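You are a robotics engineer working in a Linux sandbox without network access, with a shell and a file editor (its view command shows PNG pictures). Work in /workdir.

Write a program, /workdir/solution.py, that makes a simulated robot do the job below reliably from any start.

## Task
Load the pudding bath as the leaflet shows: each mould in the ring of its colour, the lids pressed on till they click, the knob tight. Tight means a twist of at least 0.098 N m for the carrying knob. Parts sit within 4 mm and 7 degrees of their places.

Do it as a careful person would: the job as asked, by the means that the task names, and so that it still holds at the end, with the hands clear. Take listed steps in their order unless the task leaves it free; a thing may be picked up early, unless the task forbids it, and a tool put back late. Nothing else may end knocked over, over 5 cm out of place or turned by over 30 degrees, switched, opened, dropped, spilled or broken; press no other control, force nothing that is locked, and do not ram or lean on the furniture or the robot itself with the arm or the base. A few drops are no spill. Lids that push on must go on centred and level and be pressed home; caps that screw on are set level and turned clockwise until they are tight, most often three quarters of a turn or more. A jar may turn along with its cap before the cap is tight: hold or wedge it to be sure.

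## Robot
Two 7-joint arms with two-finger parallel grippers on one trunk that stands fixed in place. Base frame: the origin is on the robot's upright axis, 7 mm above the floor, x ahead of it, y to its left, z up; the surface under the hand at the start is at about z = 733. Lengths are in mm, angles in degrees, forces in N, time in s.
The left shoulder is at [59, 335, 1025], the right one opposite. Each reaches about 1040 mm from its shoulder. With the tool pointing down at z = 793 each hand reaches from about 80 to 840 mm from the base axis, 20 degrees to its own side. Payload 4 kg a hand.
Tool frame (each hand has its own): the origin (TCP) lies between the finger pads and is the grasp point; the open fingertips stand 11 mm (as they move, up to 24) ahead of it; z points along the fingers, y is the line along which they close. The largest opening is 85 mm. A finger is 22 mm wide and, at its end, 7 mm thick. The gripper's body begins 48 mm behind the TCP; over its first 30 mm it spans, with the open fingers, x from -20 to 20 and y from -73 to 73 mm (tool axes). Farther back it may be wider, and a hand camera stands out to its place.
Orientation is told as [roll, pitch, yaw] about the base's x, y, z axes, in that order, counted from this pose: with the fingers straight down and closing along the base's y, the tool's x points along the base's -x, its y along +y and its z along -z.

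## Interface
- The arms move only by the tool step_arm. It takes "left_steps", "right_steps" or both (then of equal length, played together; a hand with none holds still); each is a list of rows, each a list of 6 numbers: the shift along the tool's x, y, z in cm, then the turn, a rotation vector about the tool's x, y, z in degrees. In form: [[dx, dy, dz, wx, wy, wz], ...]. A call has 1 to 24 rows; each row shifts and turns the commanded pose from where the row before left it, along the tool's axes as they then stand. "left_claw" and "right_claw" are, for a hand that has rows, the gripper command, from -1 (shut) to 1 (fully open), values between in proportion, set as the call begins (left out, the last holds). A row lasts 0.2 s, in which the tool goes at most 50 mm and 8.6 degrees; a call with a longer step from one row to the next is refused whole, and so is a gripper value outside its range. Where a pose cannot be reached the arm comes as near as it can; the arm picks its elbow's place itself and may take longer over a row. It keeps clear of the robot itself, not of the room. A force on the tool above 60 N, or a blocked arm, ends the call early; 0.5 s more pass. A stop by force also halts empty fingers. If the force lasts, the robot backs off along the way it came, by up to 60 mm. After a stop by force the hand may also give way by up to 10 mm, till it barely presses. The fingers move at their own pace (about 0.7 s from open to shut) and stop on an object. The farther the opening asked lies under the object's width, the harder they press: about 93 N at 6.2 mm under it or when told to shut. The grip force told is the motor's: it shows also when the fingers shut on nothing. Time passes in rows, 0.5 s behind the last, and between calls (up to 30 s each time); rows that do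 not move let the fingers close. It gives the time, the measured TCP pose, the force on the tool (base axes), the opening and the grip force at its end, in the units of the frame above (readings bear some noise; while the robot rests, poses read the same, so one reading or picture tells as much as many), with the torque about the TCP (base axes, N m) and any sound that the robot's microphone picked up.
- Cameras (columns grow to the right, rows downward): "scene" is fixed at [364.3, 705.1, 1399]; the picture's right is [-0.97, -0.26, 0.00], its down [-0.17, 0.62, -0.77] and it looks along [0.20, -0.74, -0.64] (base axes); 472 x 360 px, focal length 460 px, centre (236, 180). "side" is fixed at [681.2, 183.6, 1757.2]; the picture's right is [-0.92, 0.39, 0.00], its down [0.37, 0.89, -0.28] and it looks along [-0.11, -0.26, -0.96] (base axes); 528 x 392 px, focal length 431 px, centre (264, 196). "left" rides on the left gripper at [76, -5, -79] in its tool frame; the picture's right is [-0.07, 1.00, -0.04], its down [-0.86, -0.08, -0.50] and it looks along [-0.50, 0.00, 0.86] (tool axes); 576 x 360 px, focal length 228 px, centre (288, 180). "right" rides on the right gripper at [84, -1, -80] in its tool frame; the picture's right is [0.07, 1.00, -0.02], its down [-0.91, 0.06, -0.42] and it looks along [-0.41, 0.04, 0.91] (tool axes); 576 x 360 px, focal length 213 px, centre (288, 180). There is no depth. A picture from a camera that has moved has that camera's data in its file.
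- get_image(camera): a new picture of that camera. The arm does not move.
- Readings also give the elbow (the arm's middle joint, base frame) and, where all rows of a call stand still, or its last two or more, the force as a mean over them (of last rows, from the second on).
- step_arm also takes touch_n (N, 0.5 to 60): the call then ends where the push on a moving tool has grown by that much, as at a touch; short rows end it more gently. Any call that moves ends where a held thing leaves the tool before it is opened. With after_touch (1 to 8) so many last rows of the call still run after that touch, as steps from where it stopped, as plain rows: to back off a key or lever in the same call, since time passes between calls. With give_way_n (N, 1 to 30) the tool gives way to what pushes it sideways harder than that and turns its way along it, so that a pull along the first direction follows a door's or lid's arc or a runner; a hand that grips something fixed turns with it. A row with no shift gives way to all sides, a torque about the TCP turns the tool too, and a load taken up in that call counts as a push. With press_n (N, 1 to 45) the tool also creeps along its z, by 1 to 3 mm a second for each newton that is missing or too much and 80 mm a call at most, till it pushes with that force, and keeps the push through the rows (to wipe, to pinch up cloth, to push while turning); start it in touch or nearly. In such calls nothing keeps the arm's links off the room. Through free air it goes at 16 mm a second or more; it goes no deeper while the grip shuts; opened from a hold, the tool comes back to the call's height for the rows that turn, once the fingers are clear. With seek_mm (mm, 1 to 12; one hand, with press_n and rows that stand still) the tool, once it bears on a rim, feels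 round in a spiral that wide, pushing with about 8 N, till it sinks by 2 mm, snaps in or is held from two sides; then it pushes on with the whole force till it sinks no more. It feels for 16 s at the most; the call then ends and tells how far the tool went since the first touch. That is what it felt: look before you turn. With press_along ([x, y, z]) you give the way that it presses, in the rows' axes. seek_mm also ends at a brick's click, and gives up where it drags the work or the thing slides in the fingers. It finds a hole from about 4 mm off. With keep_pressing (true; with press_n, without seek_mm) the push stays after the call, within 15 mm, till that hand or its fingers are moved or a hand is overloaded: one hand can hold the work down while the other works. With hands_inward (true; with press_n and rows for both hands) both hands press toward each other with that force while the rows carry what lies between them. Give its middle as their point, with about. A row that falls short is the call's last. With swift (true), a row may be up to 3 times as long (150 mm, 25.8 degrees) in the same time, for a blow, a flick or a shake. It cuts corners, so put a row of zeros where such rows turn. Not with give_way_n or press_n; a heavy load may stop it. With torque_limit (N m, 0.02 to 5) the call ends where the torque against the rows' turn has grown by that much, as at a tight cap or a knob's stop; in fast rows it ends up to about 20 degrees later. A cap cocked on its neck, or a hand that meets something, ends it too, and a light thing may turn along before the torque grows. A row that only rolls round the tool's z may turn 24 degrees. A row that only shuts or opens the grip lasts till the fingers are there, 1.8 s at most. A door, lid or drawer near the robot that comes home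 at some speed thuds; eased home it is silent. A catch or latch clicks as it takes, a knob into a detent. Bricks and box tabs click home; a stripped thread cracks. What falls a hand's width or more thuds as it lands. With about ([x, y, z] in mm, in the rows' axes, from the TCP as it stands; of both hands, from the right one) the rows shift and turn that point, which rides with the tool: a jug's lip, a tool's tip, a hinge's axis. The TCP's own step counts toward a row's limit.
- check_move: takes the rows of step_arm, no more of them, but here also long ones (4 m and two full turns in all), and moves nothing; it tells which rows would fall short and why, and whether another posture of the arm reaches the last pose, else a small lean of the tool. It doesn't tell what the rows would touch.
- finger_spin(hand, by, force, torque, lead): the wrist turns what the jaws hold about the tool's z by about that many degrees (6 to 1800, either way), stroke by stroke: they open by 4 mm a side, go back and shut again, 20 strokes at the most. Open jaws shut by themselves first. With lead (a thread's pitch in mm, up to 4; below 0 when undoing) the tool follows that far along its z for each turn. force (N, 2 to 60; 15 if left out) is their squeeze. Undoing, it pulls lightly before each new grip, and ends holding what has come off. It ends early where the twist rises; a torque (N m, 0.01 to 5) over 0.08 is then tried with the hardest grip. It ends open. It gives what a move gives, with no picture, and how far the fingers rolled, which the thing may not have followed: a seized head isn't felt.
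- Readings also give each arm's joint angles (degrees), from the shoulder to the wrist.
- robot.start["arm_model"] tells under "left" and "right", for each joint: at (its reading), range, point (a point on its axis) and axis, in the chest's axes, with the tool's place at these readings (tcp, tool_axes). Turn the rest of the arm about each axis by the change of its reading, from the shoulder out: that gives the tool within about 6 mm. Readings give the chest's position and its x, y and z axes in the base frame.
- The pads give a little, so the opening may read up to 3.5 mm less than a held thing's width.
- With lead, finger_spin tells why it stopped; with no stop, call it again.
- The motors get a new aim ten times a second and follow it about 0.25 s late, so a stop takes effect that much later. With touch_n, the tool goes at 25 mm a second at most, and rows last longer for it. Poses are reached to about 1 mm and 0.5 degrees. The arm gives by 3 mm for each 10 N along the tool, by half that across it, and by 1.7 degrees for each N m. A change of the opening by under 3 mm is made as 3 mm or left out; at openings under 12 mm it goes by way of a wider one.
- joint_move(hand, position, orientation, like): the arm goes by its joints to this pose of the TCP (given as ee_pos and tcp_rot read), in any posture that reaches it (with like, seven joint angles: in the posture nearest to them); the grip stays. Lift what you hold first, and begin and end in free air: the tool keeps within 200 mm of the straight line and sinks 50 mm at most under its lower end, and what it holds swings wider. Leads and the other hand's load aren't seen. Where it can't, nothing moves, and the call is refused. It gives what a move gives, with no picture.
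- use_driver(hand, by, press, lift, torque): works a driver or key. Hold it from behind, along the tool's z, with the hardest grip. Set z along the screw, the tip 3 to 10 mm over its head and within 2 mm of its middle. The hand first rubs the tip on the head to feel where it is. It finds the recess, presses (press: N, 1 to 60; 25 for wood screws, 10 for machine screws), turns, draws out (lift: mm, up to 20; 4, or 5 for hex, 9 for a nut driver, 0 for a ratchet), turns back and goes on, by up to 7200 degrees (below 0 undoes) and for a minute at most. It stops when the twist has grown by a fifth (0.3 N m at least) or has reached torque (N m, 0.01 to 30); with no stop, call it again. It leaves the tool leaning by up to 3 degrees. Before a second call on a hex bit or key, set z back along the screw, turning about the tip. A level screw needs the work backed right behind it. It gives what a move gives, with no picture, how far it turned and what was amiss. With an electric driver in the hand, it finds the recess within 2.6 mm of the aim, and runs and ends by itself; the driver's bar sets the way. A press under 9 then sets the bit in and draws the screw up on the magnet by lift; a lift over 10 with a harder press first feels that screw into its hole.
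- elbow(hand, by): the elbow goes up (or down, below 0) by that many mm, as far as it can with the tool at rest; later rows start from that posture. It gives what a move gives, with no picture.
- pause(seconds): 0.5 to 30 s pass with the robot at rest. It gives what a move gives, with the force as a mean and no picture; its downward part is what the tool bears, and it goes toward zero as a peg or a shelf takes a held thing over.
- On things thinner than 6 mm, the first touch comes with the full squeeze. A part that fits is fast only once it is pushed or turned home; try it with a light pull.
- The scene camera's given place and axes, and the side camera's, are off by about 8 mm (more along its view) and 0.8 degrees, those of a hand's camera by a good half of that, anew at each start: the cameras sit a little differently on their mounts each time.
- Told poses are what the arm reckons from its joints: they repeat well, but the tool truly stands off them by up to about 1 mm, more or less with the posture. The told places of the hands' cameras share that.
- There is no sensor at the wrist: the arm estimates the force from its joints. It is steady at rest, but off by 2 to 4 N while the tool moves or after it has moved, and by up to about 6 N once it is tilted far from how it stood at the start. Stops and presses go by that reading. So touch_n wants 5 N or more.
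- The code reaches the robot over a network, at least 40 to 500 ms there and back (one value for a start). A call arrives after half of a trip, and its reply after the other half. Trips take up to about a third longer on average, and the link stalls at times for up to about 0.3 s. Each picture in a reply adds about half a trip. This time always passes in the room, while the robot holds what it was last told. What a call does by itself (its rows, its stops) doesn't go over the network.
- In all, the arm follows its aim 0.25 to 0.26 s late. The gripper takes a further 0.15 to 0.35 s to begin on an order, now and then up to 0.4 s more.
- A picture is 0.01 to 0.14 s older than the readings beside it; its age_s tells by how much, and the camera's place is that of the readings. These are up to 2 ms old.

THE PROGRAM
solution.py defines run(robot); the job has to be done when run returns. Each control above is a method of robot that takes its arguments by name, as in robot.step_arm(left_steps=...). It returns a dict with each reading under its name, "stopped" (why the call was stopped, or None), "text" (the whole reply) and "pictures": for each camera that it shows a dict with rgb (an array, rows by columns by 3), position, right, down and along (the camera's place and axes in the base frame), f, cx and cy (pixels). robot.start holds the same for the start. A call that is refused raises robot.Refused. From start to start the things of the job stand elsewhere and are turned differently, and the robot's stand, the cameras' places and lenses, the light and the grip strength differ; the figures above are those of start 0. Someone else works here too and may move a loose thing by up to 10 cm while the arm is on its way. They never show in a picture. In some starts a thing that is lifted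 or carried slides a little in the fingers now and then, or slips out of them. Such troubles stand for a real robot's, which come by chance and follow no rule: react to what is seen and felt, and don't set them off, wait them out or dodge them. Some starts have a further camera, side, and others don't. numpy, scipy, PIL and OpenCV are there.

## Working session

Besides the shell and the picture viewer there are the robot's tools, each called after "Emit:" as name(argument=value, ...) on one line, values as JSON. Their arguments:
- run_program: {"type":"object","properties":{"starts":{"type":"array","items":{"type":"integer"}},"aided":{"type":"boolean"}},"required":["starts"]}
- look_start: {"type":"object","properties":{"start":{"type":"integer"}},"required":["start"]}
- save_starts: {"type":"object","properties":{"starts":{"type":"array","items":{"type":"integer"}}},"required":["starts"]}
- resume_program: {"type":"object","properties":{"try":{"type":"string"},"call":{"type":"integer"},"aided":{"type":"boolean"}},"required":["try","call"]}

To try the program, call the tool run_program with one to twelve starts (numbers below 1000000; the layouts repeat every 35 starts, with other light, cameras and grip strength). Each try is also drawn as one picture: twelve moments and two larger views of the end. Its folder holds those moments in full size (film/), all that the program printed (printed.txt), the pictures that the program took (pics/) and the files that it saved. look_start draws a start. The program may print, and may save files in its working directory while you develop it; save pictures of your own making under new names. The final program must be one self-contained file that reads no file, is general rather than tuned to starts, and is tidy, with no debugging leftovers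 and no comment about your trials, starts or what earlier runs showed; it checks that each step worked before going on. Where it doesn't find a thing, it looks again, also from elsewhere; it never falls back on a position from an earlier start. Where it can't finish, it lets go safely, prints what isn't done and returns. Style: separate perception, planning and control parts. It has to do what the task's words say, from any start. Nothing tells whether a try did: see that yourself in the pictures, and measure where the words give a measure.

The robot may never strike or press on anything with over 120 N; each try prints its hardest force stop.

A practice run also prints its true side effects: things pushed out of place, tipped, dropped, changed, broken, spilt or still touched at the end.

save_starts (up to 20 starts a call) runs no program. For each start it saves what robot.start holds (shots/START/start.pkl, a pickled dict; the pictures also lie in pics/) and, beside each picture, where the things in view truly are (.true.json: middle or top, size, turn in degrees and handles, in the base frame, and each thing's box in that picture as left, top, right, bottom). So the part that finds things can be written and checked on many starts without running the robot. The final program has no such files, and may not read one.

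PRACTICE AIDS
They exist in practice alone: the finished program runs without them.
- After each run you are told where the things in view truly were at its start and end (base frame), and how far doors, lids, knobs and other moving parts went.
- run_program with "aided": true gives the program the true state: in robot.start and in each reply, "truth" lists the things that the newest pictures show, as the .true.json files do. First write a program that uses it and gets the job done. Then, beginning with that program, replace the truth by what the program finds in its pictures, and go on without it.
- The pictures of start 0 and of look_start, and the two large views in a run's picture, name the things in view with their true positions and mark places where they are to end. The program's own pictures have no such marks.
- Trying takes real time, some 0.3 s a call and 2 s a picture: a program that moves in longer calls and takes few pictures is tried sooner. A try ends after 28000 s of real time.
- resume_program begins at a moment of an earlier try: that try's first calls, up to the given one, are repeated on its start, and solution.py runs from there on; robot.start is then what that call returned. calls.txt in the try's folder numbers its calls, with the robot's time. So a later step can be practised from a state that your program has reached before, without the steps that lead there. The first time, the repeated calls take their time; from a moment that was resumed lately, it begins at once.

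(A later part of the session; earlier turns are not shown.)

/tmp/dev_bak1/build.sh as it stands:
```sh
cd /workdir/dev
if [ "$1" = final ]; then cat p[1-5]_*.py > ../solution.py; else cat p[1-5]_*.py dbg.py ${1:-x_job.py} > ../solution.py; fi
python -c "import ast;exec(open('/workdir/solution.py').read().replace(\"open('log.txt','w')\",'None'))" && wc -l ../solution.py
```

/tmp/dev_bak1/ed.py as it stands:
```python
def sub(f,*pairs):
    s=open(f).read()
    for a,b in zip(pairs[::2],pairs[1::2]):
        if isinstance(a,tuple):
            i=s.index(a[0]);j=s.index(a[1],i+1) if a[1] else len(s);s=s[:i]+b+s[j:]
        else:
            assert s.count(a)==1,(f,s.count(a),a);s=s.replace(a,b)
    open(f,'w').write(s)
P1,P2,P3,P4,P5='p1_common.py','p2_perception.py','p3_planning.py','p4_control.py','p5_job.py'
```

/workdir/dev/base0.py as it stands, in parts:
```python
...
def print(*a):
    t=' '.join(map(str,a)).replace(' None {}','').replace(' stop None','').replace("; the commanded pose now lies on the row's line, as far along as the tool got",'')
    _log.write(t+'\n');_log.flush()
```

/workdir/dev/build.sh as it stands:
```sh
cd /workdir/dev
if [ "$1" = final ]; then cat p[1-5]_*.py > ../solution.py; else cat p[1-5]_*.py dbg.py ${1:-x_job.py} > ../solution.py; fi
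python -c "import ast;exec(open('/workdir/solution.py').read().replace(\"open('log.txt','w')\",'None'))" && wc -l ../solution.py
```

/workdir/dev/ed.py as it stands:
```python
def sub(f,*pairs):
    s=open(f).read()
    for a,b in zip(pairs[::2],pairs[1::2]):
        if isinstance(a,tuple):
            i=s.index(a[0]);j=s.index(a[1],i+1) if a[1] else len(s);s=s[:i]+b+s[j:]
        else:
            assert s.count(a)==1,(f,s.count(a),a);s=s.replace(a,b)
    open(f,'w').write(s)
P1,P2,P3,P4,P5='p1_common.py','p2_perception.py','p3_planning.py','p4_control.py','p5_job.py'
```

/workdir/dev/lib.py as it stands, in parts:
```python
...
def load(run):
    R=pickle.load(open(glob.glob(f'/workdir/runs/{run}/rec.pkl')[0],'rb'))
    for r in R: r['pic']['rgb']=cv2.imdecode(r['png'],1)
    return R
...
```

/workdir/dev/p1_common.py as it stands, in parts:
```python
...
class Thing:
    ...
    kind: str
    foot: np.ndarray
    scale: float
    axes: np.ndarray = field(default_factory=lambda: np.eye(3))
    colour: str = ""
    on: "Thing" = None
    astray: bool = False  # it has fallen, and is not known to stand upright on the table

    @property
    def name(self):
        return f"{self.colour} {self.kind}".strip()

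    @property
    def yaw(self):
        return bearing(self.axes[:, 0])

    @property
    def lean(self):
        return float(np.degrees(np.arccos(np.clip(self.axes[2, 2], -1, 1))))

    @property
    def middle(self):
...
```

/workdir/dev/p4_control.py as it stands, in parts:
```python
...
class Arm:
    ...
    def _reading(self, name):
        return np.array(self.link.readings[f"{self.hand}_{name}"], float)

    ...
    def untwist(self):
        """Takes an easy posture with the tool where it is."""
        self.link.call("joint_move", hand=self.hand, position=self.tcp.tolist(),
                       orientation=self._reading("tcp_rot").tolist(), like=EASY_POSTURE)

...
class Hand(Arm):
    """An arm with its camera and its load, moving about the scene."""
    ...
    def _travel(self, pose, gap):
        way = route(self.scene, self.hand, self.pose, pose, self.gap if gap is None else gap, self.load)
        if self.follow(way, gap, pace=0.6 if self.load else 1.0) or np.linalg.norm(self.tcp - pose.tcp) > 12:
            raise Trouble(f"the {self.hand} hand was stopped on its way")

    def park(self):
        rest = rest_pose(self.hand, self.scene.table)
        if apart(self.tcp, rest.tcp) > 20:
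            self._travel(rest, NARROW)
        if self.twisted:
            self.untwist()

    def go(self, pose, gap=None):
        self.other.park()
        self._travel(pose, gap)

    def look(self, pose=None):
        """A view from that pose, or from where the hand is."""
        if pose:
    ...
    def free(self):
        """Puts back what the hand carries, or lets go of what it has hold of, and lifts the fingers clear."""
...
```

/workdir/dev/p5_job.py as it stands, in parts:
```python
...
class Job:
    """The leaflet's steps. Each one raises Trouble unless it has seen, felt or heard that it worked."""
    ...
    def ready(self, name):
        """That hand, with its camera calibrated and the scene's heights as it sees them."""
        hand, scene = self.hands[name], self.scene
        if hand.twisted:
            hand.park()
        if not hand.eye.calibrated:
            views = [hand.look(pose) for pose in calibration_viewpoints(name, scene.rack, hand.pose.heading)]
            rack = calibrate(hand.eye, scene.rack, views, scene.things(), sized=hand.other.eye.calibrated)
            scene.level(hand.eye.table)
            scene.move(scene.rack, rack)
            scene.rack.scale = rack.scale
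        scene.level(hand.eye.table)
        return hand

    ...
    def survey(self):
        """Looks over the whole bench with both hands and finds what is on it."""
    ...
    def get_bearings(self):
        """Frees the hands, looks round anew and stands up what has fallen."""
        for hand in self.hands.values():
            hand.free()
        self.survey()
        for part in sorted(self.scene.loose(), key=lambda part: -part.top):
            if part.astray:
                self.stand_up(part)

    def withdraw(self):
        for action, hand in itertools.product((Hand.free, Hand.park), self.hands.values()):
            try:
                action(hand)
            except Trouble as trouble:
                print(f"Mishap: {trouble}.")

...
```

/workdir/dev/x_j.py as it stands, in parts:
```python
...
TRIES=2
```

```bash
cd /workdir/dev; cat > e1.py <<'EOF'
from ed import *
sub(P4,('''    @property
    def twisted(self):''','''    @property
    def gap(self):'''),'''    @property
    def contortion(self):
        """How far the shoulder or the wrist has swung toward its other side, where it has little room left."""
        return float(np.abs(self._reading("joint angles")[[0, 4]]).max())

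''','''        if self.twisted:
            self.untwist()
''','''        if self.contortion > 70:
            self.untwist()
''','''        self.other.park()
        self._travel(pose, gap)
''','''        self.other.park()
        if self.contortion > 110 and not self.load:
            self.park()
        self._travel(pose, gap)
''')
sub(P5,'''        if hand.twisted:
            hand.park()
''','','''        for hand in self.hands.values():
            hand.free()
        self.survey()
''','''        for action, hand in itertools.product((Hand.free, Hand.park), self.hands.values()):
            action(hand)
        self.survey()
''')
EOF
python e1.py; grep -n "twisted" p*.py; grep -c UNTWIST ../runs/0{29,31,32}*/log.txt | grep -v ":0"
```

```text
(no output)
```

Emit:
save_starts(starts=[175,176,177,178,179,180,181,182,183,184,185,186,187,188,189,190,191,192,193,194])

```text
shots/175: start.pkl, pics/000_scene.true.json, pics/000_right.true.json, pics/000_left.true.json, pics/000_side.true.json
shots/176: start.pkl, pics/000_scene.true.json, pics/000_right.true.json, pics/000_left.true.json, pics/000_side.true.json
shots/177: start.pkl, pics/000_scene.true.json, pics/000_right.true.json, pics/000_left.true.json, pics/000_side.true.json
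shots/178: start.pkl, pics/000_scene.true.json, pics/000_right.true.json, pics/000_left.true.json, pics/000_side.true.json
shots/179: start.pkl, pics/000_scene.true.json, pics/000_right.true.json, pics/000_left.true.json, pics/000_side.true.json
shots/180: start.pkl, pics/000_scene.true.json, pics/000_right.true.json, pics/000_left.true.json, pics/000_side.true.json
shots/181: start.pkl, pics/000_scene.true.json, pics/000_right.true.json, pics/000_left.true.json, pics/000_side.true.json
shots/182: start.pkl, pics/000_scene.true.json, pics/000_right.true.json, pics/000_left.true.json, pics/000_side.true.json
shots/183: start.pkl, pics/000_scene.true.json, pics/000_right.true.json, pics/000_left.true.json, pics/000_side.true.json
shots/184: start.pkl, pics/000_scene.true.json, pics/000_right.true.json, pics/000_left.true.json, pics/000_side.true.json
shots/185: start.pkl, pics/000_scene.true.json, pics/000_right.true.json, pics/000_left.true.json, pics/000_side.true.json
shots/186: start.pkl, pics/000_scene.true.json, pics/000_right.true.json, pics/000_left.true.json, pics/000_side.true.json
shots/187: start.pkl, pics/000_scene.true.json, pics/000_right.true.json, pics/000_left.true.json, pics/000_side.true.json
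shots/188: start.pkl, pics/000_scene.true.json, pics/000_right.true.json, pics/000_left.true.json, pics/000_side.true.json
shots/189: start.pkl, pics/000_scene.true.json, pics/000_right.true.json, pics/000_left.true.json, pics/000_side.true.json
shots/190: start.pkl, pics/000_scene.true.json, pics/000_right.true.json, pics/000_left.true.json, pics/000_side.true.json
shots/191: start.pkl, pics/000_scene.true.json, pics/000_right.true.json, pics/000_left.true.json, pics/000_side.true.json
shots/192: start.pkl, pics/000_scene.true.json, pics/000_right.true.json, pics/000_left.true.json, pics/000_side.true.json
shots/193: start.pkl, pics/000_scene.true.json, pics/000_right.true.json, pics/000_left.true.json, pics/000_side.true.json
shots/194: start.pkl, pics/000_scene.true.json, pics/000_right.true.json, pics/000_left.true.json, pics/000_side.true.json
```

Emit:
save_starts(starts=[210,211,212,213,214,215,216,217,218,219,220,221,222,223,224,225,226,227,228,229])

```text
shots/210: start.pkl, pics/000_scene.true.json, pics/000_right.true.json, pics/000_left.true.json, pics/000_side.true.json
shots/211: start.pkl, pics/000_scene.true.json, pics/000_right.true.json, pics/000_left.true.json, pics/000_side.true.json
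shots/212: start.pkl, pics/000_scene.true.json, pics/000_right.true.json, pics/000_left.true.json, pics/000_side.true.json
shots/213: start.pkl, pics/000_scene.true.json, pics/000_right.true.json, pics/000_left.true.json, pics/000_side.true.json
shots/214: start.pkl, pics/000_scene.true.json, pics/000_right.true.json, pics/000_left.true.json, pics/000_side.true.json
shots/215: start.pkl, pics/000_scene.true.json, pics/000_right.true.json, pics/000_left.true.json, pics/000_side.true.json
shots/216: start.pkl, pics/000_scene.true.json, pics/000_right.true.json, pics/000_left.true.json, pics/000_side.true.json
shots/217: start.pkl, pics/000_scene.true.json, pics/000_right.true.json, pics/000_left.true.json, pics/000_side.true.json
shots/218: start.pkl, pics/000_scene.true.json, pics/000_right.true.json, pics/000_left.true.json, pics/000_side.true.json
shots/219: start.pkl, pics/000_scene.true.json, pics/000_right.true.json, pics/000_left.true.json, pics/000_side.true.json
shots/220: start.pkl, pics/000_scene.true.json, pics/000_right.true.json, pics/000_left.true.json, pics/000_side.true.json
shots/221: start.pkl, pics/000_scene.true.json, pics/000_right.true.json, pics/000_left.true.json, pics/000_side.true.json
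shots/222: start.pkl, pics/000_scene.true.json, pics/000_right.true.json, pics/000_left.true.json, pics/000_side.true.json
shots/223: start.pkl, pics/000_scene.true.json, pics/000_right.true.json, pics/000_left.true.json, pics/000_side.true.json
shots/224: start.pkl, pics/000_scene.true.json, pics/000_right.true.json, pics/000_left.true.json, pics/000_side.true.json
shots/225: start.pkl, pics/000_scene.true.json, pics/000_right.true.json, pics/000_left.true.json, pics/000_side.true.json
shots/226: start.pkl, pics/000_scene.true.json, pics/000_right.true.json, pics/000_left.true.json, pics/000_side.true.json
shots/227: start.pkl, pics/000_scene.true.json, pics/000_right.true.json, pics/000_left.true.json, pics/000_side.true.json
shots/228: start.pkl, pics/000_scene.true.json, pics/000_right.true.json, pics/000_left.true.json, pics/000_side.true.json
shots/229: start.pkl, pics/000_scene.true.json, pics/000_right.true.json, pics/000_left.true.json, pics/000_side.true.json
```

Emit:
save_starts(starts=[245,246,247,248,249,250,251,252,253,254,255,256,257,258,259,260,261,262,263,264])

```text
shots/245: start.pkl, pics/000_scene.true.json, pics/000_right.true.json, pics/000_left.true.json, pics/000_side.true.json
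shots/246: start.pkl, pics/000_scene.true.json, pics/000_right.true.json, pics/000_left.true.json, pics/000_side.true.json
shots/247: start.pkl, pics/000_scene.true.json, pics/000_right.true.json, pics/000_left.true.json, pics/000_side.true.json
shots/248: start.pkl, pics/000_scene.true.json, pics/000_right.true.json, pics/000_left.true.json, pics/000_side.true.json
shots/249: start.pkl, pics/000_scene.true.json, pics/000_right.true.json, pics/000_left.true.json, pics/000_side.true.json
shots/250: start.pkl, pics/000_scene.true.json, pics/000_right.true.json, pics/000_left.true.json, pics/000_side.true.json
shots/251: start.pkl, pics/000_scene.true.json, pics/000_right.true.json, pics/000_left.true.json, pics/000_side.true.json
shots/252: start.pkl, pics/000_scene.true.json, pics/000_right.true.json, pics/000_left.true.json, pics/000_side.true.json
shots/253: start.pkl, pics/000_scene.true.json, pics/000_right.true.json, pics/000_left.true.json, pics/000_side.true.json
shots/254: start.pkl, pics/000_scene.true.json, pics/000_right.true.json, pics/000_left.true.json, pics/000_side.true.json
shots/255: start.pkl, pics/000_scene.true.json, pics/000_right.true.json, pics/000_left.true.json, pics/000_side.true.json
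shots/256: start.pkl, pics/000_scene.true.json, pics/000_right.true.json, pics/000_left.true.json, pics/000_side.true.json
shots/257: start.pkl, pics/000_scene.true.json, pics/000_right.true.json, pics/000_left.true.json, pics/000_side.true.json
shots/258: start.pkl, pics/000_scene.true.json, pics/000_right.true.json, pics/000_left.true.json, pics/000_side.true.json
shots/259: start.pkl, pics/000_scene.true.json, pics/000_right.true.json, pics/000_left.true.json, pics/000_side.true.json
shots/260: start.pkl, pics/000_scene.true.json, pics/000_right.true.json, pics/000_left.true.json, pics/000_side.true.json
shots/261: start.pkl, pics/000_scene.true.json, pics/000_right.true.json, pics/000_left.true.json, pics/000_side.true.json
shots/262: start.pkl, pics/000_scene.true.json, pics/000_right.true.json, pics/000_left.true.json, pics/000_side.true.json
shots/263: start.pkl, pics/000_scene.true.json, pics/000_right.true.json, pics/000_left.true.json, pics/000_side.true.json
shots/264: start.pkl, pics/000_scene.true.json, pics/000_right.true.json, pics/000_left.true.json, pics/000_side.true.json
```

```bash
cd /workdir/dev; python - <<'EOF'
import pickle,glob,numpy as np
N=[]
for d in sorted(glob.glob('/workdir/shots/*/start.pkl'),key=lambda d:int(d.split('/')[-2])):
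    s=pickle.load(open(d,'rb'))
    for h in('left','right'):
        j=np.array(s[h+'_joint angles'])
        if j[2]>0 or j[6]<100 or abs(j[0])>50: print(d.split('/')[-2],h,j.round().astype(int).tolist(),np.round(s[h+'_ee_pos']).tolist(),s[h+'_tcp_rot'])
        else: N.append([*j,*np.abs(s[h+'_ee_pos']),*s[h+'_tcp_rot']])
np.set_printoptions(suppress=True,linewidth=150);print(len(N));print(np.min(N,0).round());print(np.max(N,0).round())
EOF
cp x_job.py x_j.py; cat >> x_j.py <<'EOF'
def _sl(job):
    if job.scene.clutter:
        for h in job.hands.values(): print(h._reading('joint angles').round())
        print(len(job.scene.parts));return []
    return [('rack',job.seat_rack)]
Job.steps_left=_sl;TRIES=2
EOF
sh build.sh x_j.py
```

```text
1 right [37, 33, 66, 84, -30, 82, -151] [525.0, -343.0, 1021.0] [0.0, 0.0, 0.0]
37 left [22, 32, 47, 79, -24, 78, -155] [556.0, 372.0, 1001.0] [0.0, 0.0, 0.0]
38 right [131, -30, 80, 92, 30, 93, 129] [398.0, -231.0, 1103.0] [-0.2, -0.2, 0.1]
87 right [43, 35, 80, 94, -35, 80, -139] [486.0, -369.0, 998.0] [0.0, 0.0, 0.0]
142 left [131, -44, 77, 89, 43, 100, 130] [452.0, 302.0, 1083.0] [0.1, -0.2, 0.0]
176 right [-53, 33, -89, 91, 33, 89, 144] [435.0, -326.0, 1070.0] [0.0, -0.1, -0.1]
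179 right [35, 31, 65, 82, -28, 85, -150] [521.0, -363.0, 1043.0] [0.0, -0.1, 0.1]
188 left [33, 30, 56, 87, -26, 76, -154] [524.0, 345.0, 997.0] [0.0, 0.0, 0.0]
192 right [-56, 34, -92, 93, 34, 89, 143] [426.0, -336.0, 1063.0] [0.1, 0.0, -0.1]
214 right [33, 36, 66, 85, -33, 81, -146] [533.0, -368.0, 999.0] [0.2, 0.0, 0.0]
226 left [29, 35, 59, 78, -30, 83, -151] [554.0, 366.0, 1017.0] [0.0, 0.0, 0.0]
227 right [46, 26, 76, 85, -25, 89, -151] [474.0, -352.0, 1085.0] [-0.1, 0.0, 0.1]
228 right [18, 35, 59, 80, -30, 82, -140] [539.0, -459.0, 1006.0] [0.0, 0.0, 0.1]
247 left [33, 28, 60, 90, -25, 76, -150] [502.0, 377.0, 1007.0] [0.0, 0.0, 0.0]
249 right [-54, 27, -83, 86, 27, 90, 151] [433.0, -328.0, 1097.0] [0.0, 0.0, 0.0]
254 right [37, 34, 65, 90, -32, 76, -148] [521.0, -349.0, 981.0] [0.0, 0.0, -0.1]
261 left [12, 24, 27, 80, -11, 78, -165] [530.0, 373.0, 1034.0] [0.0, 0.0, 0.0]
262 right [36, 30, 67, 86, -27, 82, -148] [507.0, -369.0, 1033.0] [0.0, -0.1, 0.0]
263 right [37, 30, 71, 88, -28, 82, -145] [496.0, -384.0, 1032.0] [-0.1, -0.1, 0.1]
163
[-48.  13. -90.  52.   2.  71. 133. 373.  45. 979.  -0.  -0.  -0.]
[  38.   41.   -6.   94.   40.   94.  168.  551.  318. 1102.    0.    0.    0.]
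1994 ../solution.py
```

Emit:
run_program(starts=[142,38,192,261], aided=true)

```text
start 142: the program ran to its end; ended at 120 s after 58 calls; force stops 0; side effects: none; picture: runs/040_start142/film.png
truly, at the start (base frame, mm): black iron pan middle [594.0, 108.0, 766.0], turned -85.0 degrees; mould rack middle [752.0, 146.0, 792.0], turned -84.0 degrees; red pudding mould middle [503.0, 58.0, 770.0], turned 2.0 degrees; yellow pudding mould middle [507.0, -29.0, 770.0], turned 164.0 degrees; green pudding mould middle [371.0, 290.0, 770.0], turned -5.0 degrees; blue pudding mould middle [430.0, 195.0, 770.0], turned 115.0 degrees; mould lid middle [733.0, 375.0, 759.0], turned 93.0 degrees; mould lid middle [550.0, 362.0, 759.0], turned -67.0 degrees; mould lid middle [526.0, -186.0, 759.0], turned 106.0 degrees; mould lid middle [703.0, -110.0, 759.0], turned 53.0 degrees; carrying knob middle [859.0, -116.0, 760.0], turned -39.0 degrees; lime pick middle [648.0, -235.0, 782.0], turned -82.0 degrees; tasting spoon middle [656.0, -287.0, 795.0], turned -82.0 degrees; lime pick middle [704.0, -227.0, 782.0], turned -82.0 degrees; orange pudding pot middle [569.0, -379.0, 772.0], turned -27.0 degrees; tasting spoon middle [713.0, -280.0, 795.0], turned -82.0 degrees
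truly, at the end (base frame, mm): black iron pan middle [594.0, 108.0, 766.0], turned -85.0 degrees; mould rack middle [752.0, 146.0, 792.0], turned -84.0 degrees; red pudding mould middle [503.0, 58.0, 770.0], turned 2.0 degrees; yellow pudding mould middle [507.0, -29.0, 770.0], turned 164.0 degrees; green pudding mould middle [371.0, 290.0, 770.0], turned -5.0 degrees; blue pudding mould middle [430.0, 195.0, 770.0], turned 115.0 degrees; mould lid middle [733.0, 375.0, 759.0], turned 93.0 degrees; mould lid middle [550.0, 362.0, 759.0], turned -67.0 degrees; mould lid middle [526.0, -186.0, 759.0], turned 106.0 degrees; mould lid middle [703.0, -110.0, 759.0], turned 53.0 degrees; carrying knob middle [859.0, -116.0, 760.0], turned -39.0 degrees; orange pudding pot middle [569.0, -379.0, 772.0], turned -27.0 degrees; tasting spoon middle [656.0, -287.0, 795.0], turned -82.0 degrees; lime pick middle [648.0, -235.0, 782.0], turned -82.0 degrees; tasting spoon middle [713.0, -280.0, 795.0], turned -82.0 degrees; lime pick middle [704.0, -227.0, 782.0], turned -82.0 degrees
[ 44.  28.  16. 104.  16.  29. -49.]
[-27.  10. -17. 107.   3.  63.   8.]
9
[  1.   8.  15. 107.  -3.  64.  15.]
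[-27.  10. -17. 107.   3.  63.   8.]
9
The pudding bath is loaded.
calls 58 pics 24 cpu 17

start 38: the program ran to its end; ended at 103 s after 57 calls; force stops 0; side effects: none; picture: runs/040_start38/film.png
truly, at the start (base frame, mm): black iron pan middle [698.0, 3.0, 771.0], turned -90.0 degrees; mould rack middle [838.0, -49.0, 801.0], turned -79.0 degrees; red pudding mould middle [533.0, -187.0, 776.0], turned -176.0 degrees; yellow pudding mould middle [545.0, 78.0, 776.0], turned -77.0 degrees; green pudding mould middle [496.0, -105.0, 776.0], turned -21.0 degrees; blue pudding mould middle [553.0, 160.0, 776.0], turned 118.0 degrees; mould lid middle [782.0, 275.0, 763.0], turned -169.0 degrees; mould lid middle [641.0, 231.0, 763.0], turned 90.0 degrees; mould lid middle [601.0, -86.0, 763.0], turned -50.0 degrees; mould lid middle [748.0, -258.0, 763.0], turned -31.0 degrees; carrying knob middle [662.0, -289.0, 764.0], turned -116.0 degrees; lime pick middle [647.0, -376.0, 783.0], turned -80.0 degrees; tasting spoon middle [655.0, -428.0, 796.0], turned -80.0 degrees
truly, at the end (base frame, mm): black iron pan middle [698.0, 3.0, 771.0], turned -90.0 degrees; mould rack middle [838.0, -49.0, 801.0], turned -79.0 degrees; red pudding mould middle [533.0, -187.0, 776.0], turned -176.0 degrees; yellow pudding mould middle [545.0, 78.0, 776.0], turned -77.0 degrees; green pudding mould middle [496.0, -105.0, 776.0], turned -21.0 degrees; blue pudding mould middle [553.0, 160.0, 776.0], turned 118.0 degrees; mould lid middle [782.0, 275.0, 763.0], turned -169.0 degrees; mould lid middle [641.0, 231.0, 763.0], turned 90.0 degrees; mould lid middle [601.0, -86.0, 763.0], turned -50.0 degrees; mould lid middle [748.0, -258.0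, 763.0], turned -31.0 degrees; carrying knob middle [662.0, -289.0, 764.0], turned -116.0 degrees; lime pick middle [647.0, -376.0, 783.0], turned -80.0 degrees; tasting spoon middle [655.0, -428.0, 796.0], turned -80.0 degrees; lime pick middle [699.0, -368.0, 783.0], turned -80.0 degrees; tasting spoon middle [709.0, -419.0, 796.0], turned -80.0 degrees; orange pudding pot middle [665.0, -551.0, 776.0], turned -107.0 degrees
[-23.  10. -14. 107.   3.  63.   9.]
[ 37.  43.   2.  72.  19.  45. -46.]
9
[-23.  10. -14. 107.   3.  63.   9.]
[-11.   8.   2. 108.  -1.  64.  13.]
9
The pudding bath is loaded.
calls 57 pics 24 cpu 17

start 192: the program ran to its end; ended at 95 s after 57 calls; force stops 0; side effects: none; picture: runs/040_start192/film.png
truly, at the start (base frame, mm): black iron pan middle [625.0, 45.0, 759.0], turned 101.0 degrees; mould rack middle [770.0, 35.0, 785.0], turned 93.0 degrees; red pudding mould middle [513.0, -99.0, 763.0], turned 70.0 degrees; yellow pudding mould middle [534.0, 32.0, 763.0], turned 111.0 degrees; green pudding mould middle [443.0, -146.0, 763.0], turned 33.0 degrees; blue pudding mould middle [796.0, -180.0, 763.0], turned -28.0 degrees; mould lid middle [378.0, 91.0, 752.0], turned -28.0 degrees; mould lid middle [491.0, 209.0, 752.0], turned -127.0 degrees; mould lid middle [689.0, -269.0, 752.0], turned 42.0 degrees; mould lid middle [820.0, -290.0, 752.0], turned -138.0 degrees; carrying knob middle [434.0, -303.0, 753.0], turned 34.0 degrees; lime pick middle [660.0, -431.0, 773.0], turned -80.0 degrees; tasting spoon middle [671.0, -480.0, 786.0], turned -80.0 degrees; lime pick middle [714.0, -421.0, 773.0], turned -80.0 degrees; orange pudding pot middle [605.0, -552.0, 766.0], turned -47.0 degrees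; tasting spoon middle [724.0, -470.0, 786.0], turned -80.0 degrees
truly, at the end (base frame, mm): black iron pan middle [625.0, 45.0, 759.0], turned 101.0 degrees; mould rack middle [770.0, 35.0, 785.0], turned 93.0 degrees; red pudding mould middle [513.0, -99.0, 763.0], turned 70.0 degrees; yellow pudding mould middle [534.0, 32.0, 763.0], turned 111.0 degrees; green pudding mould middle [443.0, -146.0, 763.0], turned 33.0 degrees; blue pudding mould middle [796.0, -180.0, 763.0], turned -28.0 degrees; mould lid middle [378.0, 91.0, 752.0], turned -28.0 degrees; mould lid middle [491.0, 209.0, 752.0], turned -127.0 degrees; mould lid middle [689.0, -269.0, 752.0], turned 42.0 degrees; mould lid middle [820.0, -290.0, 752.0], turned -138.0 degrees; carrying knob middle [434.0, -303.0, 753.0], turned 34.0 degrees; lime pick middle [660.0, -431.0, 773.0], turned -80.0 degrees; lime pick middle [714.0, -421.0, 773.0], turned -80.0 degrees; tasting spoon middle [724.0, -470.0, 786.0], turned -80.0 degrees; spoon caddy middle [719.0, -443.0, 749.0], turned -80.0 degrees; lime pick middle [767.0, -412.0, 773.0], turned -80.0 degrees
[ 52.  37.  23.  89.   8.  38. -52.]
[-57.  16. -56. 106.  15.  65.  -4.]
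9
[  6.   9.  21. 108.  -4.  63.  16.]
[-57.  16. -56. 106.  15.  65.  -4.]
9
The pudding bath is loaded.
calls 57 pics 24 cpu 15

start 261: the program ran to its end; ended at 102 s after 57 calls; force stops 0; side effects: none; picture: runs/040_start261/film.png
truly, at the start (base frame, mm): black iron pan middle [629.0, 60.0, 753.0], turned -83.0 degrees; mould rack middle [745.0, 84.0, 780.0], turned -89.0 degrees; red pudding mould middle [479.0, -146.0, 758.0], turned -109.0 degrees; yellow pudding mould middle [520.0, 35.0, 758.0], turned 22.0 degrees; green pudding mould middle [413.0, 254.0, 758.0], turned 73.0 degrees; blue pudding mould middle [669.0, 266.0, 758.0], turned -2.0 degrees; mould lid middle [567.0, 265.0, 747.0], turned 41.0 degrees; mould lid middle [553.0, -131.0, 747.0], turned -87.0 degrees; mould lid middle [484.0, -235.0, 747.0], turned 152.0 degrees; mould lid middle [687.0, -179.0, 747.0], turned 101.0 degrees; carrying knob middle [487.0, 165.0, 747.0], turned -140.0 degrees; lime pick middle [603.0, -273.0, 768.0], turned -91.0 degrees; lime pick middle [658.0, -274.0, 768.0], turned -91.0 degrees; tasting spoon middle [602.0, -327.0, 781.0], turned -91.0 degrees; tasting spoon middle [656.0, -328.0, 781.0], turned -91.0 degrees; lime pick middle [711.0, -274.0, 768.0], turned -91.0 degrees
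truly, at the end (base frame, mm): black iron pan middle [629.0, 60.0, 753.0], turned -83.0 degrees; mould rack middle [745.0, 84.0, 780.0], turned -89.0 degrees; red pudding mould middle [479.0, -146.0, 758.0], turned -109.0 degrees; yellow pudding mould middle [520.0, 35.0, 758.0], turned 22.0 degrees; green pudding mould middle [413.0, 254.0, 758.0], turned 73.0 degrees; blue pudding mould middle [669.0, 266.0, 758.0], turned -2.0 degrees; mould lid middle [567.0, 265.0, 747.0], turned 41.0 degrees; mould lid middle [553.0, -131.0, 747.0], turned -87.0 degrees; mould lid middle [484.0, -235.0, 747.0], turned 152.0 degrees; mould lid middle [687.0, -179.0, 747.0], turned 101.0 degrees; carrying knob middle [487.0, 165.0, 747.0], turned -140.0 degrees; tasting spoon middle [602.0, -327.0, 781.0], turned -91.0 degrees; orange pudding pot middle [545.0, -560.0, 761.0], turned -93.0 degrees; lime pick middle [603.0, -273.0, 768.0], turned -91.0 degrees; tasting spoon middle [656.0, -328.0, 781.0], turned -91.0 degrees; lime pick middle [658.0, -274.0, 768.0], turned -91.0 degrees
[ 42.  35.   9.  92.  22.  35. -58.]
[-12.   9.   0. 108.   0.  63.  12.]
9
[ -8.   9.   5. 108.  -0.  63.  12.]
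[-12.   9.  -0. 108.   0.  63.  12.]
9
The pudding bath is loaded.
calls 57 pics 24 cpu 19
```

```bash
cd /workdir/dev; sh build.sh final
```

```text
1911 ../solution.py
```

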